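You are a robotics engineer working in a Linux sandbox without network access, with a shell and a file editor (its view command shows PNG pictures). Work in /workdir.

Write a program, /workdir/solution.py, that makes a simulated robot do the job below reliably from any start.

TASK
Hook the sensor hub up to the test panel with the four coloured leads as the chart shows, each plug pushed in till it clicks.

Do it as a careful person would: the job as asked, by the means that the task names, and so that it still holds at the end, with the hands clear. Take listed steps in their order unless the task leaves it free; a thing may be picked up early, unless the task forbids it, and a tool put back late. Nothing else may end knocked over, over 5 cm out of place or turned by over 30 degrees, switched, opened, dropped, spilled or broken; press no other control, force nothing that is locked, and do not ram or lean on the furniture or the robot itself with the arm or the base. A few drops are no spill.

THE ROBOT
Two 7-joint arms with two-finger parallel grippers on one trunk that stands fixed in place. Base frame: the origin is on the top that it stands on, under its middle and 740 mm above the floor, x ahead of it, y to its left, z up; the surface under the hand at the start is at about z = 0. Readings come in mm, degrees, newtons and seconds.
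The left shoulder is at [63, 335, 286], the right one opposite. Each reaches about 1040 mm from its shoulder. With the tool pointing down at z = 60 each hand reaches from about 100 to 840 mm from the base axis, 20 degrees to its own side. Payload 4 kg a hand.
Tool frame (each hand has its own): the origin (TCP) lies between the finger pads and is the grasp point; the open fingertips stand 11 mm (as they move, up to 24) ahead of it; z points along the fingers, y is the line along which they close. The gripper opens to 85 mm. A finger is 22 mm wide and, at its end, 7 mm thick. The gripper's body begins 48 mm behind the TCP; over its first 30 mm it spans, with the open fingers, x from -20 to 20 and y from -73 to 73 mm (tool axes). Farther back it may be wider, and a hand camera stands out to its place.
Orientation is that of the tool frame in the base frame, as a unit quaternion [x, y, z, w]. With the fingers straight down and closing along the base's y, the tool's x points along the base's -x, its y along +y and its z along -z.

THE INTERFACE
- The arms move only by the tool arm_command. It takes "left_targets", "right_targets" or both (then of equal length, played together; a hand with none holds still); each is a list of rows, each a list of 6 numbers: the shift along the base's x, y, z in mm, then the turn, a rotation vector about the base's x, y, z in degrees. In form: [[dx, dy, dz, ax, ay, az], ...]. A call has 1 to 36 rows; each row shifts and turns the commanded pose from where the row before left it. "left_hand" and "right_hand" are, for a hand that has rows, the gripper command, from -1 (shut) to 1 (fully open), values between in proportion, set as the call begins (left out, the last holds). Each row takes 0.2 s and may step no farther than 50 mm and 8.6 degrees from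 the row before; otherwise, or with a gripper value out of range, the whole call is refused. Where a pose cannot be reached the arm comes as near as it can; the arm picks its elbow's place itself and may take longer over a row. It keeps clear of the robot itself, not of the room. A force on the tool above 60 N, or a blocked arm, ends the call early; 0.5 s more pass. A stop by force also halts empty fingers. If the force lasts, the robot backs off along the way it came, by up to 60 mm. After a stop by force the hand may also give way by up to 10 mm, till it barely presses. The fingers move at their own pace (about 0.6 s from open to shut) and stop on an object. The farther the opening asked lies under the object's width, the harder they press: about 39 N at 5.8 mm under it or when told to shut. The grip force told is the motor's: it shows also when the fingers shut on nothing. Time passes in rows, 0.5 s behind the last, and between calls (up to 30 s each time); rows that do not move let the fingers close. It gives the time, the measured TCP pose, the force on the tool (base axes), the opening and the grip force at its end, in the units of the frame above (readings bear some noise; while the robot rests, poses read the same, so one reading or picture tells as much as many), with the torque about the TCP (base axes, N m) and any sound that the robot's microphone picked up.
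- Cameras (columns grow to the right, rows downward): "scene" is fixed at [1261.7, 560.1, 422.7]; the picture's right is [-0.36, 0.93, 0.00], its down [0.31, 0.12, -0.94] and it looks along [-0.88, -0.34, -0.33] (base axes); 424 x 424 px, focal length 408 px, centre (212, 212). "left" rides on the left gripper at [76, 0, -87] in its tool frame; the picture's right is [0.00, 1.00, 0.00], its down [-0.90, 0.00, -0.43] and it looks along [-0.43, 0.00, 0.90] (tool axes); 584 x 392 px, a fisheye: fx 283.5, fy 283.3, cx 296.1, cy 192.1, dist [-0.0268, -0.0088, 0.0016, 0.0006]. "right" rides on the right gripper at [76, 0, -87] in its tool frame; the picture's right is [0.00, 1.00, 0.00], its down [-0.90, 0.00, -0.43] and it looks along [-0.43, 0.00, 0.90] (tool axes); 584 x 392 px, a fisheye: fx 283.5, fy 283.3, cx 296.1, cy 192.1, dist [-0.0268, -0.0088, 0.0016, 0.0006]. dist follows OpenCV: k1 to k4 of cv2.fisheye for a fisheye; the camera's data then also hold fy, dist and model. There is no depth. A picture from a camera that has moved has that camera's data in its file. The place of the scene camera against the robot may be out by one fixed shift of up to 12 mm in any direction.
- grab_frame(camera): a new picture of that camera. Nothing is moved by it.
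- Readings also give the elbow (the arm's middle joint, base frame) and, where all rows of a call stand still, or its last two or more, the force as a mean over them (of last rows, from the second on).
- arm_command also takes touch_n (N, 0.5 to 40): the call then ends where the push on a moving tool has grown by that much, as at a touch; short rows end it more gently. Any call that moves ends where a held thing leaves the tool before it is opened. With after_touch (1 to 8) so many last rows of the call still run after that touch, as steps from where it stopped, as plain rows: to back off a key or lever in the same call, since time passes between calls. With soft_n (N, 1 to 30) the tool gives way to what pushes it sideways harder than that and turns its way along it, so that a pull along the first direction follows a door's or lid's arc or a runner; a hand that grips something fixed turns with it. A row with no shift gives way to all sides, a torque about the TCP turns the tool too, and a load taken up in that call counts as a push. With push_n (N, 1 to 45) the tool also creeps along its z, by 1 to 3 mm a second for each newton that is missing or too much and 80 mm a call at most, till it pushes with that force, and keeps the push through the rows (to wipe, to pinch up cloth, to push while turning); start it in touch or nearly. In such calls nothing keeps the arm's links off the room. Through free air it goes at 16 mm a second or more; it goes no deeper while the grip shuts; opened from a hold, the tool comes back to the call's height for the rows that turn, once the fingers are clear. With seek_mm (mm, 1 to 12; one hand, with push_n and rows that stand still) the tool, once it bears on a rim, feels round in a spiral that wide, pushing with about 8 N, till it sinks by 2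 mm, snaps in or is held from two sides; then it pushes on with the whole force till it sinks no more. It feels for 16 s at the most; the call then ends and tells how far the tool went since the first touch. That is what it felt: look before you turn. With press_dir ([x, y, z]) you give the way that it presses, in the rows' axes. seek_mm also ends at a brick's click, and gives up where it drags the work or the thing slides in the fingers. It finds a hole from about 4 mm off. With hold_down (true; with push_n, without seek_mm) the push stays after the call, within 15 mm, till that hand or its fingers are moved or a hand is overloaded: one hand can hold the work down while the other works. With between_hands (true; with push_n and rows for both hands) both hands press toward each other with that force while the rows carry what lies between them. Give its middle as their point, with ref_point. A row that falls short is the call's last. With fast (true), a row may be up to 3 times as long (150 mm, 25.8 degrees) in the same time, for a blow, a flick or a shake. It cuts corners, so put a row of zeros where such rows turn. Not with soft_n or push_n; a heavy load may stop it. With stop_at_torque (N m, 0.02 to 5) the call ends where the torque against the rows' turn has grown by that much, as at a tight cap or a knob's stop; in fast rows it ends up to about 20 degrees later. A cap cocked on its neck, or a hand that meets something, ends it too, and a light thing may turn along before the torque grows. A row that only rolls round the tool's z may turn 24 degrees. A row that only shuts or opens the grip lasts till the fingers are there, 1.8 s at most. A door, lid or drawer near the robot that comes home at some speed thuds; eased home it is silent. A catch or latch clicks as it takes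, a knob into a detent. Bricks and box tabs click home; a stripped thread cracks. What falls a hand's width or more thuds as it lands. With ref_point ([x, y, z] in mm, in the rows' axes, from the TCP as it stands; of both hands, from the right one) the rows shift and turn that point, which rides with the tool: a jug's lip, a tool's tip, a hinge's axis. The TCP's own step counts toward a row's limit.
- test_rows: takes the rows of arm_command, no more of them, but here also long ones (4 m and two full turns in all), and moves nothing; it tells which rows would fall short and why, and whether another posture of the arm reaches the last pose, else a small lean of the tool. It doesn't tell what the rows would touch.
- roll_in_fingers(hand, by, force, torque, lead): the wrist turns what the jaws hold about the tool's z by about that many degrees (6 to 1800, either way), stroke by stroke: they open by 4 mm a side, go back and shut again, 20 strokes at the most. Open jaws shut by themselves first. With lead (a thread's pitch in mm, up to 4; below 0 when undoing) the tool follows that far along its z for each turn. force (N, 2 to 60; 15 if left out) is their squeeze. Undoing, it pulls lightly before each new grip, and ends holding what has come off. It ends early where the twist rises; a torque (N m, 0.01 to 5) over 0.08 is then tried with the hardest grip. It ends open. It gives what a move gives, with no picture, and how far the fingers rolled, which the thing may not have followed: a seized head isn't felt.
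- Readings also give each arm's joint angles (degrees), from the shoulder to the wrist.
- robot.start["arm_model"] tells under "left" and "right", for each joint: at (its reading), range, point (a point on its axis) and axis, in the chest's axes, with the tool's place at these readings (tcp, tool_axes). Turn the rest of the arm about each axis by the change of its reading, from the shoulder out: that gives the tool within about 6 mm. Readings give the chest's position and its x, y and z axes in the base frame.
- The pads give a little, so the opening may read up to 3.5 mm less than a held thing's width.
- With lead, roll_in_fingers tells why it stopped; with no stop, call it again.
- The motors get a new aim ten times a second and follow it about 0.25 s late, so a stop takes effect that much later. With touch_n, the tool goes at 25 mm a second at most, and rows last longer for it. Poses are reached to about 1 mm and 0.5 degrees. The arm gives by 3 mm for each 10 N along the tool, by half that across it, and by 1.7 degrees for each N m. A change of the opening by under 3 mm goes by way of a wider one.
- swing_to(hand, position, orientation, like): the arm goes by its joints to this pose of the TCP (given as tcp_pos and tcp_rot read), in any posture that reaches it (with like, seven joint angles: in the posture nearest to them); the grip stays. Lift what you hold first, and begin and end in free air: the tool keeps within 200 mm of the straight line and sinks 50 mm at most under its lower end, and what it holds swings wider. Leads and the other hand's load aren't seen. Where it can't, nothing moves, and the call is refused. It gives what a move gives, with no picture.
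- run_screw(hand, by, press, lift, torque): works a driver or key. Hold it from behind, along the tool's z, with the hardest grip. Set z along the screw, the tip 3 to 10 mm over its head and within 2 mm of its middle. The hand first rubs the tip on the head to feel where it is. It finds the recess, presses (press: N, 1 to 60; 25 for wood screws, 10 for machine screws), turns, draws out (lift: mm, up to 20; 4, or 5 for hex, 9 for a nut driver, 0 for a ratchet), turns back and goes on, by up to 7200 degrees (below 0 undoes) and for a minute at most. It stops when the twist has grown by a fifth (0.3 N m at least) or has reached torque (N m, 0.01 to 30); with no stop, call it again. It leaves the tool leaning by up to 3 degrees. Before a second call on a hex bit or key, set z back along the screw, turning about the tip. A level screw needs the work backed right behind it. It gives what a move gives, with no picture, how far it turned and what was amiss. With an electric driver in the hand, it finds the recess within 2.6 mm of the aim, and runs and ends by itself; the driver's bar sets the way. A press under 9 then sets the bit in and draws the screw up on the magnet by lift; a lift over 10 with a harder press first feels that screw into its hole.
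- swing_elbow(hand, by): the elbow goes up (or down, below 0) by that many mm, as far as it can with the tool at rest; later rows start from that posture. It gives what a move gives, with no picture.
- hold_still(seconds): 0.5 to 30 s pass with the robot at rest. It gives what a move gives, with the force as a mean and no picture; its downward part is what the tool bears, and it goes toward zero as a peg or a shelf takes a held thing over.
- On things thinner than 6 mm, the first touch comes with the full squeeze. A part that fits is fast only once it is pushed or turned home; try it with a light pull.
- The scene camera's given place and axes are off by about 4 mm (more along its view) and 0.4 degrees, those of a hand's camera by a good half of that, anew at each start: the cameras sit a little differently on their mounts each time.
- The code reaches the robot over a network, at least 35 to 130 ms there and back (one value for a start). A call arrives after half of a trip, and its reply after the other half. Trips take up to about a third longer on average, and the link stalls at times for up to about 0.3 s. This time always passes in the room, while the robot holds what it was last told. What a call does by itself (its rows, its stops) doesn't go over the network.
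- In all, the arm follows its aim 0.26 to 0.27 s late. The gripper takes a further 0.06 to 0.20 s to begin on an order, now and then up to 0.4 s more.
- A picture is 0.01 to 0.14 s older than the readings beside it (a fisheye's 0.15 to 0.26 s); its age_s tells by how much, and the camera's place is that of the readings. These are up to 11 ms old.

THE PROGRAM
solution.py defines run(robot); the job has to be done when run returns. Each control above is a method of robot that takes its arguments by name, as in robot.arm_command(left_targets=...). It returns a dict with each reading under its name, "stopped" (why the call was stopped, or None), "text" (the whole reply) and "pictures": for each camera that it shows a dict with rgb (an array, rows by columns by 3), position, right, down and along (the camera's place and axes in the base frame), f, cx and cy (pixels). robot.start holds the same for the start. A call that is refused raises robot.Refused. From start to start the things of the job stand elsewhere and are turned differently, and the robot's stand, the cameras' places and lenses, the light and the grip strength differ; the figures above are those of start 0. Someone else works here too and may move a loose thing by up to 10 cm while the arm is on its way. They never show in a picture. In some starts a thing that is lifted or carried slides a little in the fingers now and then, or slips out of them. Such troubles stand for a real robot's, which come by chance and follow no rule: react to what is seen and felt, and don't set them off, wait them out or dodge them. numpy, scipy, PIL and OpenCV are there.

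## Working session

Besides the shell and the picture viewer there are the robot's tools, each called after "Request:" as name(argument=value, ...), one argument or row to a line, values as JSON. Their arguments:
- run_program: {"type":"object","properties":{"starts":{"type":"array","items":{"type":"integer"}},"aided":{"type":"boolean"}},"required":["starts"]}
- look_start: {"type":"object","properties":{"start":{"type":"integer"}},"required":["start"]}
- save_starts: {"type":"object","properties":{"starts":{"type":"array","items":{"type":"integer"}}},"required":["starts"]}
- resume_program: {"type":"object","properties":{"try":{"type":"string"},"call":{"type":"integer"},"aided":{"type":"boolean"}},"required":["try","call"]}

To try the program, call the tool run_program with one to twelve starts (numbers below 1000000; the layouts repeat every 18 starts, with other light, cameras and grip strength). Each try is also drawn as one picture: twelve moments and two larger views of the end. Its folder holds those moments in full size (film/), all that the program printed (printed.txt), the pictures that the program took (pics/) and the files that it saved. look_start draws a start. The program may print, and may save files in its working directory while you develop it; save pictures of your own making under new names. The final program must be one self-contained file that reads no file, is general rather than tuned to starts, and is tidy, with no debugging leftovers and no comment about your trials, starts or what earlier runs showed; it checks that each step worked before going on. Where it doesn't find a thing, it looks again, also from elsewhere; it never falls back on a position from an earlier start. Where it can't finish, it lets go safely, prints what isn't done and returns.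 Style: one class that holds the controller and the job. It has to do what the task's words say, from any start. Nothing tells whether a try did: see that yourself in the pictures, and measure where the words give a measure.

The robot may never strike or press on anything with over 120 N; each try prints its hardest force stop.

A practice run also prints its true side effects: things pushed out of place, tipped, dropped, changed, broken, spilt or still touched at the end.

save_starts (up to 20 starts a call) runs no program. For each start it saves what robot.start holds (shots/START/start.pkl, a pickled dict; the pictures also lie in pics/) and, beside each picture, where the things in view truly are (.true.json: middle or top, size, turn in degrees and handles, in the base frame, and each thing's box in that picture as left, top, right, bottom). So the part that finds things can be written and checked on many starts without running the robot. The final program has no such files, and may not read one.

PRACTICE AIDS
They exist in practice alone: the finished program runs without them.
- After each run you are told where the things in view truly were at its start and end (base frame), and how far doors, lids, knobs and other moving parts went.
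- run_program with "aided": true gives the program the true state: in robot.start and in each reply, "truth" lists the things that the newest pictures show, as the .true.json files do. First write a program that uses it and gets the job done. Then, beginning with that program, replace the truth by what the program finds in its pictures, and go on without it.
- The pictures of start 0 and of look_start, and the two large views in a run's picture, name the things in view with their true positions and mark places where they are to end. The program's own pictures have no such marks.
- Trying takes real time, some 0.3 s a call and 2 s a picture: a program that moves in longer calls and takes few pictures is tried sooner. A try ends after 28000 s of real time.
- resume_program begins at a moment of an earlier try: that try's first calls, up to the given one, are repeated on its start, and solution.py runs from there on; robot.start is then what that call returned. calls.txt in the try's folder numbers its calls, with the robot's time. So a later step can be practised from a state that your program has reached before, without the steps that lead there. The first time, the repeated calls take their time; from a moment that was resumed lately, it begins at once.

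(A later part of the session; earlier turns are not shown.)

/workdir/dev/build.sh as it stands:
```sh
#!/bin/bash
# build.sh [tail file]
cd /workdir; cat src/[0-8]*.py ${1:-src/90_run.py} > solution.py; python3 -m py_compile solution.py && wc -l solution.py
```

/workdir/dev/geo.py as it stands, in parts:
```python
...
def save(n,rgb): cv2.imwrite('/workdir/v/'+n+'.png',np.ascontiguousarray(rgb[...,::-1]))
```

```bash
cd /workdir; dev/build.sh; awk 'length>120' solution.py | wc -l; tail -12 solution.py; grep -nE "pickle|open\(|note\(|truth" solution.py; cp solution.py dev/solution_final_d.py; md5sum solution.py; python3 -m pyflakes solution.py 2>&1 | head
```

```text
1408 solution.py
0
        else:
            print("done: all four leads are plugged in at both ends")


def run(robot):
    job = HookUp(robot)
    try:
        job.work()
    except (RuntimeError, robot.Refused) as trouble:
        print("giving up:", trouble)
    finally:
        job.finish()
6aabdc3ea6f8f6d7263025de6fd37169  solution.py
python3.13: No module named pyflakes
```

Request:
run_program(
  starts=[450008,450004,450000,450005,450007,450012,450014,450017,450001,450002,450015,450016],
)

```text
start 450008: the program ran to its end; ended at 699 s after 350 calls; force stops 0; side effects: none; picture: runs/042_start450008/film.png
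truly, at the start (base frame, mm): green lead middle [538.0, 39.0, 3.0]; green plug middle [367.0, -176.0, 8.0], turned 145.0 degrees; green plug middle [711.0, 252.0, 8.0], turned 146.0 degrees; yellow lead middle [561.0, 126.0, 3.0]; yellow plug middle [359.0, -68.0, 8.0], turned 138.0 degrees; yellow plug middle [762.0, 321.0, 8.0], turned 144.0 degrees; purple lead middle [519.0, 256.0, 3.0]; purple plug middle [343.0, 46.0, 8.0], turned -149.0 degrees; purple plug middle [696.0, 465.0, 8.0], turned 165.0 degrees; orange lead middle [363.0, 210.0, 3.0]; orange plug middle [153.0, 25.0, 8.0], turned 136.0 degrees; orange plug middle [573.0, 396.0, 8.0], turned 142.0 degrees; hook-up chart middle [307.0, 497.0, 133.0], turned 38.0 degrees
truly, at the end (base frame, mm): green lead middle [487.0, 180.0, 25.0]; green plug middle [314.0, 178.0, 51.0], turned 81.0 degrees; green plug middle [523.0, 387.0, 52.0], turned -146.0 degrees; yellow lead middle [463.0, 156.0, 23.0]; yellow plug middle [250.0, 113.0, 51.0], turned 146.0 degrees; yellow plug middle [491.0, 354.0, 51.0], turned 39.0 degrees; purple lead middle [503.0, 232.0, 30.0]; purple plug middle [347.0, 210.0, 51.0], turned 147.0 degrees; purple plug middle [458.0, 322.0, 52.0], turned 42.0 degrees; orange lead middle [439.0, 176.0, 22.0]; orange plug middle [281.0, 145.0, 52.0], turned 153.0 degrees; orange plug middle [426.0, 290.0, 51.0], turned -87.0 degrees; hook-up chart middle [307.0, 497.0, 133.0], turned 38.0 degrees
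from the left, the hub takes yellow orange green purple and the panel orange purple yellow green
purple clicked into the hub
yellow clicked into the hub
green clicked into the panel
orange clicked into the hub
green clicked into the hub
orange clicked into the panel
yellow clicked into the panel
purple clicked into the panel
done: all four leads are plugged in at both ends

start 450004: the program ran to its end; ended at 1302 s after 550 calls; force stops 0; side effects: none; picture: runs/042_start450004/film.png
truly, at the start (base frame, mm): green lead middle [344.0, -482.0, 3.0]; green plug middle [138.0, -301.0, 8.0], turned 52.0 degrees; green plug middle [547.0, -665.0, 8.0], turned 53.0 degrees; yellow lead middle [224.0, -298.0, 3.0]; yellow plug middle [4.0, -123.0, 8.0], turned 56.0 degrees; yellow plug middle [444.0, -471.0, 8.0], turned 62.0 degrees; purple lead middle [282.0, -221.0, 4.0]; purple plug middle [77.0, -39.0, 8.0], turned -148.0 degrees; purple plug middle [494.0, -393.0, 8.0], turned -35.0 degrees; orange lead middle [387.0, -300.0, 3.0]; orange plug middle [216.0, -79.0, 8.0], turned 56.0 degrees; orange plug middle [559.0, -521.0, 8.0], turned 158.0 degrees; hook-up chart middle [596.0, -111.0, 133.0], turned -37.0 degrees
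truly, at the end (base frame, mm): green lead middle [347.0, -338.0, 34.0]; green plug middle [319.0, -173.0, 51.0], turned 134.0 degrees; green plug middle [528.0, -382.0, 51.0], turned -49.0 degrees; yellow lead middle [295.0, -308.0, 27.0]; yellow plug middle [254.0, -108.0, 52.0], turned 136.0 degrees; yellow plug middle [496.0, -350.0, 51.0], turned -9.0 degrees; purple lead middle [304.0, -359.0, 25.0]; purple plug middle [352.0, -205.0, 51.0], turned 138.0 degrees; purple plug middle [463.0, -317.0, 51.0], turned 133.0 degrees; orange lead middle [292.0, -332.0, 26.0]; orange plug middle [287.0, -140.0, 51.0], turned 138.0 degrees; orange plug middle [431.0, -285.0, 51.0], turned 135.0 degrees
from the left, the hub takes yellow orange green purple and the panel orange purple yellow green
purple clicked into the hub
orange clicked into the panel
yellow clicked into the panel
purple clicked into the panel
green clicked into the panel
green clicked into the hub
yellow clicked into the hub
orange clicked into the hub
done: all four leads are plugged in at both ends

start 450000: the program ran to its end; ended at 715 s after 323 calls; force stops 0; side effects: none; picture: runs/042_start450000/film.png
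truly, at the start (base frame, mm): green lead middle [512.0, 121.0, 3.0]; green plug middle [316.0, -70.0, 8.0], turned 138.0 degrees; green plug middle [710.0, 311.0, 8.0], turned 138.0 degrees; yellow lead middle [358.0, 133.0, 3.0]; yellow plug middle [140.0, -43.0, 8.0], turned 133.0 degrees; yellow plug middle [575.0, 310.0, 8.0], turned 139.0 degrees; purple lead middle [444.0, 382.0, 3.0]; purple plug middle [233.0, 207.0, 8.0], turned -159.0 degrees; purple plug middle [656.0, 555.0, 8.0], turned 155.0 degrees; orange lead middle [283.0, 299.0, 3.0]; orange plug middle [59.0, 131.0, 8.0], turned 131.0 degrees; orange plug middle [506.0, 468.0, 8.0], turned 137.0 degrees; hook-up chart middle [241.0, 554.0, 133.0], turned 47.0 degrees
truly, at the end (base frame, mm): green lead middle [441.0, 268.0, 21.0]; green plug middle [243.0, 248.0, 51.0], turned 72.0 degrees; green plug middle [453.0, 458.0, 51.0], turned -102.0 degrees; yellow lead middle [355.0, 215.0, 21.0]; yellow plug middle [178.0, 183.0, 51.0], turned 61.0 degrees; yellow plug middle [420.0, 424.0, 52.0], turned -127.0 degrees; purple lead middle [416.0, 267.0, 24.0]; purple plug middle [276.0, 281.0, 52.0], turned 44.0 degrees; purple plug middle [388.0, 393.0, 51.0], turned -89.0 degrees; orange lead middle [340.0, 243.0, 21.0]; orange plug middle [211.0, 216.0, 51.0], turned -104.0 degrees; orange plug middle [355.0, 360.0, 53.0], turned -139.0 degrees; hook-up chart middle [241.0, 554.0, 133.0], turned 47.0 degrees
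from the left, the hub takes yellow orange green purple and the panel orange purple yellow green
yellow clicked into the panel
orange clicked into the panel
orange clicked into the hub
purple clicked into the panel
green clicked into the panel
green clicked into the hub
purple clicked into the hub
yellow clicked into the hub
done: all four leads are plugged in at both ends

start 450005: the program ran to its end; ended at 736 s after 357 calls; force stops 0; side effects: none; picture: runs/042_start450005/film.png
truly, at the start (base frame, mm): green lead middle [221.0, 323.0, 4.0]; green plug middle [447.0, 475.0, 8.0], turned -55.0 degrees; green plug middle [-15.0, 184.0, 8.0], turned 123.0 degrees; yellow lead middle [354.0, 430.0, 5.0]; yellow plug middle [566.0, 612.0, 8.0], turned 105.0 degrees; yellow plug middle [141.0, 247.0, 8.0], turned -135.0 degrees; purple lead middle [307.0, 368.0, 4.0]; purple plug middle [492.0, 569.0, 8.0], turned -128.0 degrees; purple plug middle [124.0, 164.0, 8.0], turned -39.0 degrees; orange lead middle [355.0, 290.0, 3.0]; orange plug middle [570.0, 469.0, 8.0], turned -46.0 degrees; orange plug middle [140.0, 110.0, 8.0], turned -40.0 degrees; hook-up chart middle [586.0, 66.0, 133.0], turned -137.0 degrees
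truly, at the end (base frame, mm): green lead middle [268.0, 293.0, 22.0]; green plug middle [463.0, 317.0, 51.0], turned -131.0 degrees; green plug middle [254.0, 108.0, 52.0], turned -135.0 degrees; yellow lead middle [348.0, 335.0, 25.0]; yellow plug middle [529.0, 382.0, 52.0], turned 155.0 degrees; yellow plug middle [287.0, 140.0, 52.0], turned 49.0 degrees; purple lead middle [317.0, 299.0, 26.0]; purple plug middle [431.0, 285.0, 51.0], turned -132.0 degrees; purple plug middle [319.0, 173.0, 52.0], turned -108.0 degrees; orange lead middle [354.0, 309.0, 22.0]; orange plug middle [496.0, 350.0, 51.0], turned 108.0 degrees; orange plug middle [352.0, 205.0, 52.0], turned 162.0 degrees
from the left, the hub takes yellow orange green purple and the panel orange purple yellow green
yellow clicked into the panel
purple clicked into the panel
green clicked into the hub
orange clicked into the panel
orange clicked into the hub
purple clicked into the hub
yellow clicked into the hub
green clicked into the panel
done: all four leads are plugged in at both ends

start 450007: the program ran to its end; ended at 766 s after 364 calls; force stops 0; side effects: none; picture: runs/042_start450007/film.png
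truly, at the start (base frame, mm): green lead middle [245.0, -284.0, 3.0]; green plug middle [74.0, -70.0, 8.0], turned 42.0 degrees; green plug middle [413.0, -500.0, 8.0], turned 43.0 degrees; yellow lead middle [207.0, -385.0, 3.0]; yellow plug middle [37.0, -163.0, 8.0], turned 42.0 degrees; yellow plug middle [378.0, -607.0, 8.0], turned 48.0 degrees; purple lead middle [461.0, -346.0, 3.0]; purple plug middle [259.0, -160.0, 8.0], turned 119.0 degrees; purple plug middle [661.0, -533.0, 8.0], turned 72.0 degrees; orange lead middle [345.0, -329.0, 3.0]; orange plug middle [178.0, -104.0, 8.0], turned 41.0 degrees; orange plug middle [513.0, -553.0, 8.0], turned 47.0 degrees; hook-up chart middle [612.0, -127.0, 133.0], turned -55.0 degrees
truly, at the end (base frame, mm): green lead middle [324.0, -344.0, 20.0]; green plug middle [319.0, -173.0, 52.0], turned -44.0 degrees; green plug middle [528.0, -382.0, 51.0], turned 173.0 degrees; yellow lead middle [287.0, -311.0, 24.0]; yellow plug middle [254.0, -108.0, 51.0], turned -42.0 degrees; yellow plug middle [496.0, -350.0, 51.0], turned -140.0 degrees; purple lead middle [370.0, -357.0, 29.0]; purple plug middle [352.0, -205.0, 52.0], turned 137.0 degrees; purple plug middle [464.0, -317.0, 51.0], turned -115.0 degrees; orange lead middle [311.0, -314.0, 26.0]; orange plug middle [287.0, -140.0, 51.0], turned 43.0 degrees; orange plug middle [431.0, -285.0, 51.0], turned -31.0 degrees
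from the left, the hub takes yellow orange green purple and the panel orange purple yellow green
purple clicked into the hub
green clicked into the panel
orange clicked into the hub
green clicked into the hub
orange clicked into the panel
yellow clicked into the panel
yellow clicked into the hub
purple clicked into the panel
done: all four leads are plugged in at both ends

start 450012: the program ran to its end; ended at 752 s after 351 calls; force stops 0; side effects: none; picture: runs/042_start450012/film.png
truly, at the start (base frame, mm): green lead middle [176.0, -320.0, 3.0]; green plug middle [-40.0, -153.0, 8.0], turned 55.0 degrees; green plug middle [391.0, -490.0, 8.0], turned 56.0 degrees; yellow lead middle [263.0, -247.0, 4.0]; yellow plug middle [39.0, -79.0, 8.0], turned 79.0 degrees; yellow plug middle [488.0, -413.0, 9.0], turned -33.0 degrees; purple lead middle [420.0, -385.0, 3.0]; purple plug middle [269.0, -156.0, 8.0], turned 62.0 degrees; purple plug middle [569.0, -615.0, 8.0], turned 149.0 degrees; orange lead middle [373.0, -427.0, 3.0]; orange plug middle [214.0, -197.0, 8.0], turned -64.0 degrees; orange plug middle [534.0, -657.0, 8.0], turned 44.0 degrees; hook-up chart middle [531.0, -31.0, 133.0], turned -50.0 degrees
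truly, at the end (base frame, mm): green lead middle [327.0, -358.0, 24.0]; green plug middle [319.0, -173.0, 51.0], turned 43.0 degrees; green plug middle [529.0, -382.0, 51.0], turned 179.0 degrees; yellow lead middle [292.0, -314.0, 22.0]; yellow plug middle [254.0, -107.0, 52.0], turned -46.0 degrees; yellow plug middle [496.0, -349.0, 51.0], turned 138.0 degrees; purple lead middle [367.0, -364.0, 31.0]; purple plug middle [352.0, -205.0, 52.0], turned 27.0 degrees; purple plug middle [464.0, -317.0, 52.0], turned -110.0 degrees; orange lead middle [297.0, -327.0, 24.0]; orange plug middle [287.0, -140.0, 52.0], turned -43.0 degrees; orange plug middle [432.0, -284.0, 52.0], turned -45.0 degrees
from the left, the hub takes yellow orange green purple and the panel orange purple yellow green
purple clicked into the hub
yellow clicked into the panel
orange clicked into the hub
green clicked into the panel
green clicked into the hub
yellow clicked into the hub
orange clicked into the panel
purple clicked into the panel
done: all four leads are plugged in at both ends

start 450014: the program ran to its end; ended at 677 s after 325 calls; force stops 0; side effects: none; picture: runs/042_start450014/film.png
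truly, at the start (base frame, mm): green lead middle [201.0, -329.0, 5.0]; green plug middle [53.0, -100.0, 8.0], turned 33.0 degrees; green plug middle [347.0, -558.0, 8.0], turned -144.0 degrees; yellow lead middle [205.0, -297.0, 6.0]; yellow plug middle [0.0, -125.0, 8.0], turned -152.0 degrees; yellow plug middle [438.0, -445.0, 8.0], turned 45.0 degrees; purple lead middle [378.0, -287.0, 3.0]; purple plug middle [174.0, -104.0, 8.0], turned 101.0 degrees; purple plug middle [581.0, -471.0, 8.0], turned 66.0 degrees; orange lead middle [416.0, -378.0, 3.0]; orange plug middle [216.0, -181.0, 8.0], turned 49.0 degrees; orange plug middle [616.0, -574.0, 8.0], turned 55.0 degrees; hook-up chart middle [624.0, -160.0, 133.0], turned -53.0 degrees
truly, at the end (base frame, mm): green lead middle [320.0, -335.0, 24.0]; green plug middle [319.0, -173.0, 51.0], turned -38.0 degrees; green plug middle [528.0, -382.0, 52.0], turned 177.0 degrees; yellow lead middle [284.0, -306.0, 22.0]; yellow plug middle [254.0, -108.0, 51.0], turned -41.0 degrees; yellow plug middle [495.0, -350.0, 51.0], turned -135.0 degrees; purple lead middle [367.0, -302.0, 21.0]; purple plug middle [352.0, -205.0, 52.0], turned 17.0 degrees; purple plug middle [464.0, -317.0, 52.0], turned -44.0 degrees; orange lead middle [338.0, -320.0, 27.0]; orange plug middle [287.0, -140.0, 52.0], turned -43.0 degrees; orange plug middle [431.0, -284.0, 52.0], turned -47.0 degrees
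from the left, the hub takes yellow orange green purple and the panel orange purple yellow green
orange clicked into the hub
yellow clicked into the panel
purple clicked into the hub
green clicked into the panel
purple clicked into the panel
green clicked into the hub
orange clicked into the panel
yellow clicked into the hub
done: all four leads are plugged in at both ends

start 450017: the program ran to its end; ended at 688 s after 354 calls; force stops 0; side effects: none; picture: runs/042_start450017/film.png
truly, at the start (base frame, mm): green lead middle [595.0, 68.0, 3.0]; green plug middle [406.0, -130.0, 8.0], turned 140.0 degrees; green plug middle [786.0, 264.0, 8.0], turned 141.0 degrees; yellow lead middle [605.0, 165.0, 3.0]; yellow plug middle [377.0, 3.0, 8.0], turned 130.0 degrees; yellow plug middle [833.0, 328.0, 8.0], turned 136.0 degrees; purple lead middle [495.0, 142.0, 3.0]; purple plug middle [293.0, -44.0, 8.0], turned -156.0 degrees; purple plug middle [698.0, 326.0, 8.0], turned 158.0 degrees; orange lead middle [515.0, 304.0, 3.0]; orange plug middle [297.0, 127.0, 8.0], turned 134.0 degrees; orange plug middle [731.0, 482.0, 8.0], turned 139.0 degrees; hook-up chart middle [314.0, 493.0, 133.0], turned 37.0 degrees
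truly, at the end (base frame, mm): green lead middle [509.0, 195.0, 24.0]; green plug middle [314.0, 178.0, 51.0], turned 100.0 degrees; green plug middle [524.0, 387.0, 51.0], turned -49.0 degrees; yellow lead middle [444.0, 138.0, 24.0]; yellow plug middle [250.0, 112.0, 51.0], turned 115.0 degrees; yellow plug middle [491.0, 355.0, 52.0], turned 39.0 degrees; purple lead middle [487.0, 165.0, 21.0]; purple plug middle [347.0, 210.0, 52.0], turned 117.0 degrees; purple plug middle [458.0, 322.0, 52.0], turned 41.0 degrees; orange lead middle [452.0, 184.0, 24.0]; orange plug middle [282.0, 145.0, 51.0], turned 46.0 degrees; orange plug middle [426.0, 290.0, 52.0], turned 45.0 degrees; hook-up chart middle [314.0, 493.0, 133.0], turned 37.0 degrees
from the left, the hub takes yellow orange green purple and the panel orange purple yellow green
orange clicked into the hub
yellow clicked into the hub
purple clicked into the hub
purple clicked into the panel
green clicked into the hub
yellow clicked into the panel
green clicked into the panel
orange clicked into the panel
done: all four leads are plugged in at both ends

start 450001: the program ran to its end; ended at 634 s after 319 calls; force stops 0; side effects: none; picture: runs/042_start450001/film.png
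truly, at the start (base frame, mm): green lead middle [395.0, 47.0, 4.0]; green plug middle [178.0, -101.0, 8.0], turned 147.0 degrees; green plug middle [647.0, 50.0, 8.0], turned 57.0 degrees; yellow lead middle [503.0, 97.0, 3.0]; yellow plug middle [294.0, -90.0, 8.0], turned 137.0 degrees; yellow plug middle [711.0, 284.0, 8.0], turned 147.0 degrees; purple lead middle [506.0, 216.0, 5.0]; purple plug middle [355.0, 1.0, 8.0], turned 160.0 degrees; purple plug middle [726.0, 373.0, 8.0], turned -58.0 degrees; orange lead middle [365.0, 183.0, 3.0]; orange plug middle [172.0, -20.0, 8.0], turned 143.0 degrees; orange plug middle [556.0, 388.0, 8.0], turned 154.0 degrees; hook-up chart middle [317.0, 483.0, 133.0], turned 39.0 degrees
truly, at the end (base frame, mm): green lead middle [457.0, 192.0, 33.0]; green plug middle [315.0, 177.0, 51.0], turned 61.0 degrees; green plug middle [523.0, 386.0, 52.0], turned -134.0 degrees; yellow lead middle [435.0, 156.0, 29.0]; yellow plug middle [249.0, 113.0, 52.0], turned 43.0 degrees; yellow plug middle [491.0, 355.0, 51.0], turned -50.0 degrees; purple lead middle [469.0, 236.0, 26.0]; purple plug middle [347.0, 210.0, 52.0], turned -136.0 degrees; purple plug middle [458.0, 322.0, 52.0], turned -135.0 degrees; orange lead middle [452.0, 122.0, 26.0]; orange plug middle [282.0, 145.0, 51.0], turned 42.0 degrees; orange plug middle [426.0, 290.0, 51.0], turned 47.0 degrees; hook-up chart middle [317.0, 483.0, 133.0], turned 39.0 degrees
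from the left, the hub takes yellow orange green purple and the panel orange purple yellow green
purple clicked into the hub
green clicked into the panel
orange clicked into the hub
green clicked into the hub
yellow clicked into the panel
orange clicked into the panel
yellow clicked into the hub
purple clicked into the panel
done: all four leads are plugged in at both ends

start 450002: the program ran to its end; ended at 720 s after 350 calls; force stops 0; side effects: none; picture: runs/042_start450002/film.png
truly, at the start (base frame, mm): green lead middle [202.0, -299.0, 4.0]; green plug middle [42.0, -79.0, 8.0], turned -144.0 degrees; green plug middle [354.0, -526.0, 8.0], turned 41.0 degrees; yellow lead middle [266.0, -383.0, 3.0]; yellow plug middle [71.0, -184.0, 8.0], turned 34.0 degrees; yellow plug middle [464.0, -579.0, 8.0], turned -121.0 degrees; purple lead middle [395.0, -355.0, 3.0]; purple plug middle [222.0, -143.0, 8.0], turned 110.0 degrees; purple plug middle [567.0, -568.0, 8.0], turned 64.0 degrees; orange lead middle [350.0, -236.0, 3.0]; orange plug middle [192.0, -5.0, 8.0], turned 39.0 degrees; orange plug middle [509.0, -466.0, 8.0], turned 45.0 degrees; hook-up chart middle [602.0, -76.0, 133.0], turned -41.0 degrees
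truly, at the end (base frame, mm): green lead middle [326.0, -332.0, 25.0]; green plug middle [319.0, -173.0, 51.0], turned 66.0 degrees; green plug middle [528.0, -383.0, 52.0], turned 138.0 degrees; yellow lead middle [289.0, -314.0, 22.0]; yellow plug middle [254.0, -108.0, 51.0], turned -39.0 degrees; yellow plug middle [496.0, -349.0, 51.0], turned -155.0 degrees; purple lead middle [373.0, -346.0, 28.0]; purple plug middle [352.0, -205.0, 51.0], turned 18.0 degrees; purple plug middle [464.0, -317.0, 51.0], turned -49.0 degrees; orange lead middle [334.0, -255.0, 27.0]; orange plug middle [287.0, -140.0, 51.0], turned -45.0 degrees; orange plug middle [431.0, -285.0, 51.0], turned -135.0 degrees
from the left, the hub takes yellow orange green purple and the panel orange purple yellow green
purple clicked into the hub
green clicked into the panel
orange clicked into the panel
green clicked into the hub
orange clicked into the hub
yellow clicked into the panel
yellow clicked into the hub
purple clicked into the panel
done: all four leads are plugged in at both ends

start 450015: the program ran to its end; ended at 819 s after 387 calls; force stops 0; side effects: none; picture: runs/042_start450015/film.png
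truly, at the start (base frame, mm): green lead middle [318.0, -465.0, 3.0]; green plug middle [116.0, -282.0, 8.0], turned 41.0 degrees; green plug middle [519.0, -651.0, 8.0], turned 33.0 degrees; yellow lead middle [217.0, -347.0, 4.0]; yellow plug middle [32.0, -139.0, 8.0], turned 35.0 degrees; yellow plug middle [391.0, -561.0, 8.0], turned -131.0 degrees; purple lead middle [322.0, -363.0, 3.0]; purple plug middle [134.0, -164.0, 8.0], turned 115.0 degrees; purple plug middle [510.0, -563.0, 8.0], turned 68.0 degrees; orange lead middle [454.0, -352.0, 3.0]; orange plug middle [241.0, -170.0, 8.0], turned 54.0 degrees; orange plug middle [668.0, -532.0, 8.0], turned 60.0 degrees; hook-up chart middle [600.0, -96.0, 133.0], turned -51.0 degrees
truly, at the end (base frame, mm): green lead middle [342.0, -371.0, 30.0]; green plug middle [320.0, -173.0, 51.0], turned -42.0 degrees; green plug middle [529.0, -382.0, 51.0], turned -54.0 degrees; yellow lead middle [290.0, -316.0, 23.0]; yellow plug middle [254.0, -108.0, 51.0], turned -39.0 degrees; yellow plug middle [496.0, -349.0, 51.0], turned -165.0 degrees; purple lead middle [337.0, -341.0, 24.0]; purple plug middle [352.0, -205.0, 51.0], turned -9.0 degrees; purple plug middle [463.0, -317.0, 52.0], turned -47.0 degrees; orange lead middle [359.0, -315.0, 25.0]; orange plug middle [287.0, -140.0, 51.0], turned 127.0 degrees; orange plug middle [431.0, -285.0, 51.0], turned -78.0 degrees
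from the left, the hub takes yellow orange green purple and the panel orange purple yellow green
orange clicked into the hub
purple clicked into the hub
purple clicked into the panel
green clicked into the hub
yellow clicked into the panel
yellow clicked into the hub
orange clicked into the panel
green clicked into the panel
done: all four leads are plugged in at both ends

start 450016: the program ran to its end; ended at 802 s after 381 calls; force stops 0; side effects: none; picture: runs/042_start450016/film.png
truly, at the start (base frame, mm): green lead middle [288.0, -463.0, 3.0]; green plug middle [103.0, -261.0, 8.0], turned 46.0 degrees; green plug middle [471.0, -667.0, 8.0], turned 46.0 degrees; yellow lead middle [401.0, -362.0, 3.0]; yellow plug middle [181.0, -190.0, 8.0], turned 53.0 degrees; yellow plug middle [625.0, -530.0, 8.0], turned 52.0 degrees; purple lead middle [242.0, -274.0, 3.0]; purple plug middle [44.0, -85.0, 8.0], turned 98.0 degrees; purple plug middle [438.0, -465.0, 8.0], turned 63.0 degrees; orange lead middle [426.0, -357.0, 4.0]; orange plug middle [263.0, -131.0, 8.0], turned 37.0 degrees; orange plug middle [591.0, -578.0, 8.0], turned -127.0 degrees; hook-up chart middle [484.0, -27.0, 133.0], turned -41.0 degrees
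truly, at the end (base frame, mm): green lead middle [337.0, -370.0, 23.0]; green plug middle [319.0, -173.0, 51.0], turned -17.0 degrees; green plug middle [529.0, -382.0, 51.0], turned -111.0 degrees; yellow lead middle [295.0, -309.0, 24.0]; yellow plug middle [254.0, -108.0, 51.0], turned -13.0 degrees; yellow plug middle [496.0, -350.0, 51.0], turned -50.0 degrees; purple lead middle [291.0, -294.0, 27.0]; purple plug middle [352.0, -205.0, 51.0], turned -41.0 degrees; purple plug middle [464.0, -317.0, 51.0], turned 166.0 degrees; orange lead middle [263.0, -304.0, 25.0]; orange plug middle [287.0, -140.0, 51.0], turned 135.0 degrees; orange plug middle [431.0, -285.0, 51.0], turned 138.0 degrees
from the left, the hub takes yellow orange green purple and the panel orange purple yellow green
orange clicked into the hub
green clicked into the hub
yellow clicked into the hub
purple clicked into the panel
yellow clicked into the panel
orange clicked into the panel
purple clicked into the hub
green clicked into the panel
done: all four leads are plugged in at both ends
```

```bash
cd /workdir; md5sum solution.py dev/solution_final_d.py runs/042_start450004/solution.py; grep -nE "open\(|pickle|truth|import " solution.py; python3 - <<'E'
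from PIL import Image, ImageDraw
import glob
D=sorted(glob.glob('runs/042_*'))
sheet=Image.new('RGB',(4*400,3*400))
for k,d in enumerate(D):
    im=Image.open(sorted(glob.glob(d+'/film/*.png'))[-1]).convert('RGB').resize((400,400),Image.LANCZOS)
    ImageDraw.Draw(im).text((4,4),d[-6:],fill=(255,255,0))
    sheet.paste(im,(k%4*400,k//4*400))
sheet.save('dev/ends_042.png')
E
```

```text
6aabdc3ea6f8f6d7263025de6fd37169  solution.py
6aabdc3ea6f8f6d7263025de6fd37169  dev/solution_final_d.py
6aabdc3ea6f8f6d7263025de6fd37169  runs/042_start450004/solution.py
8:import contextlib
9:import itertools
11:import cv2
12:import numpy as np
13:from scipy import ndimage, optimize, sparse
14:from scipy.sparse import csgraph
15:from scipy.spatial import cKDTree
16:from scipy.spatial.transform import Rotation
```

View /workdir/dev/ends_042.png

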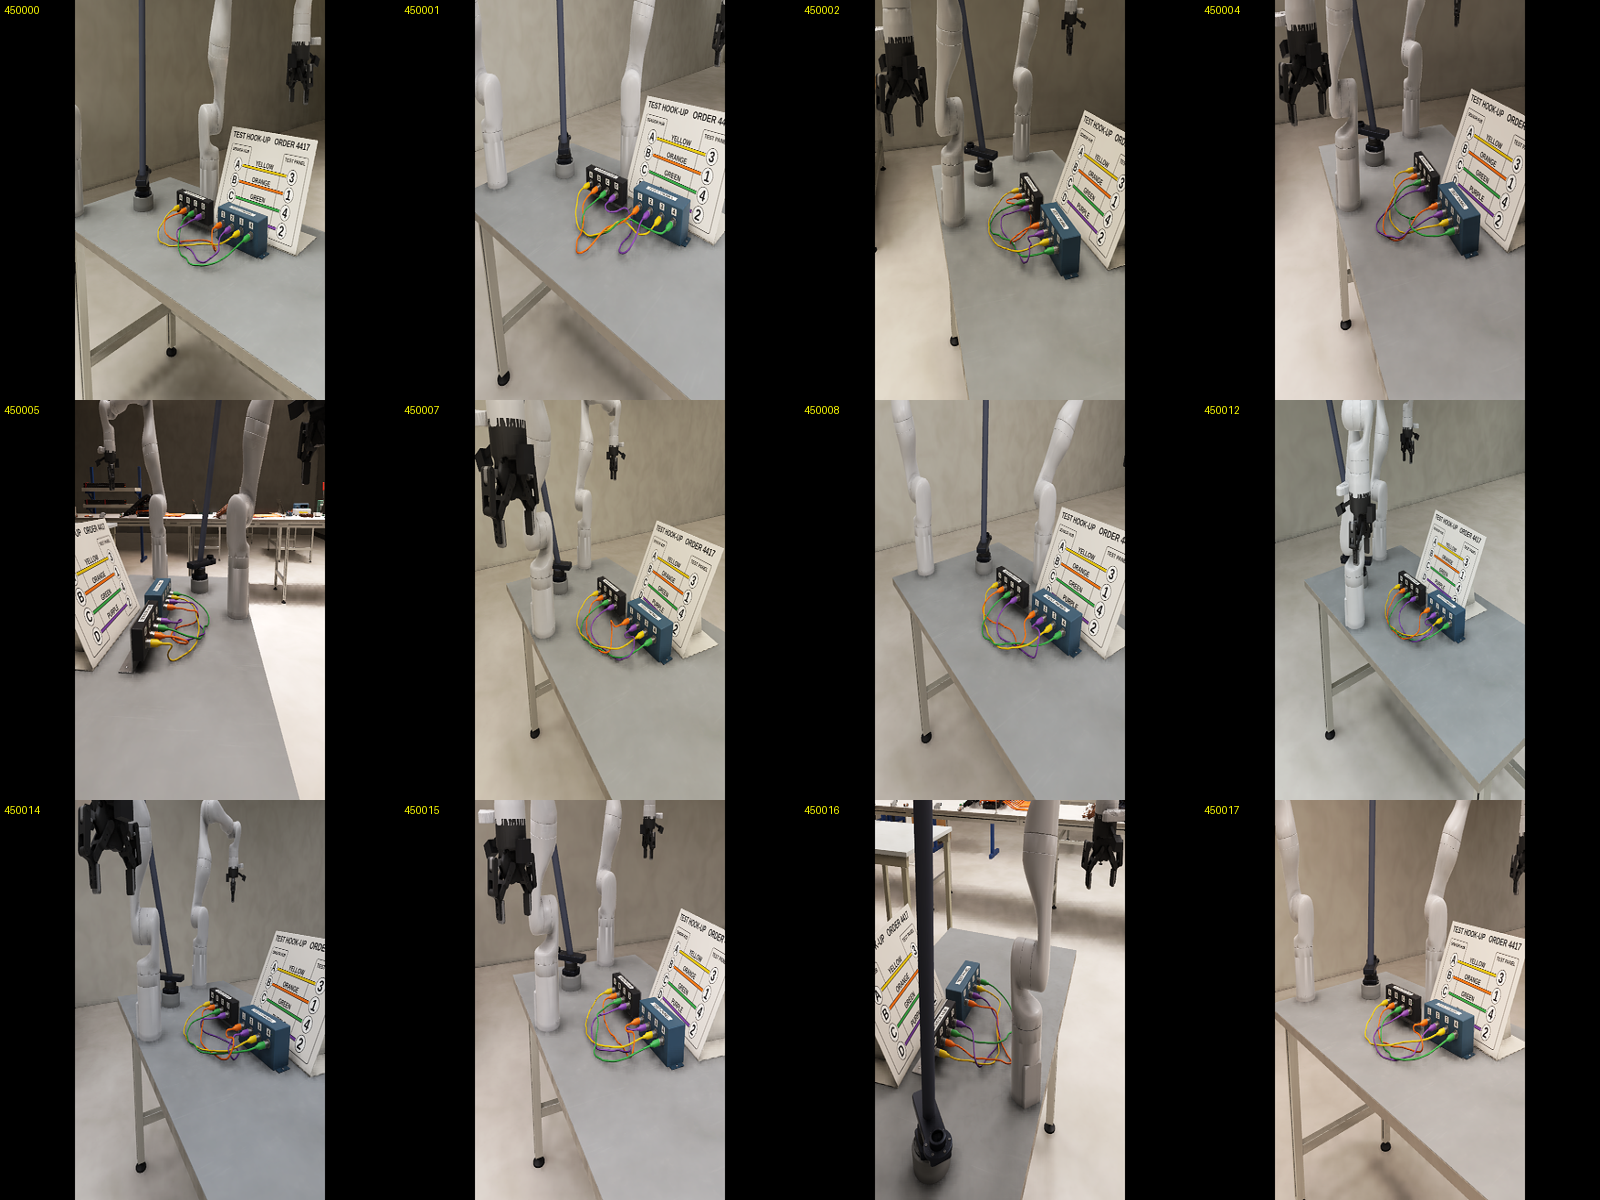

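View /workdir/runs/042_start450004/film.png

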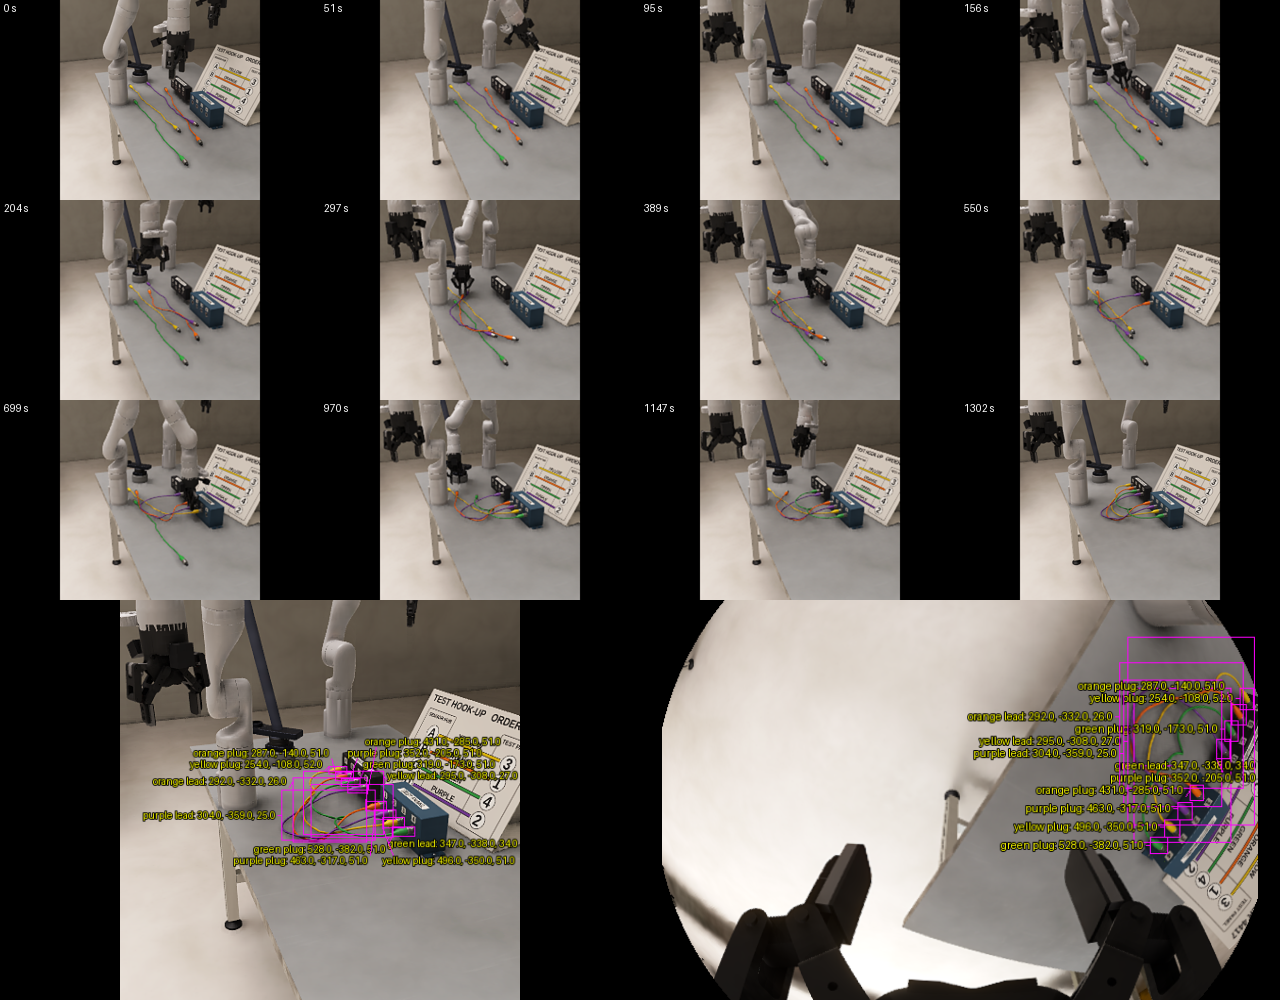

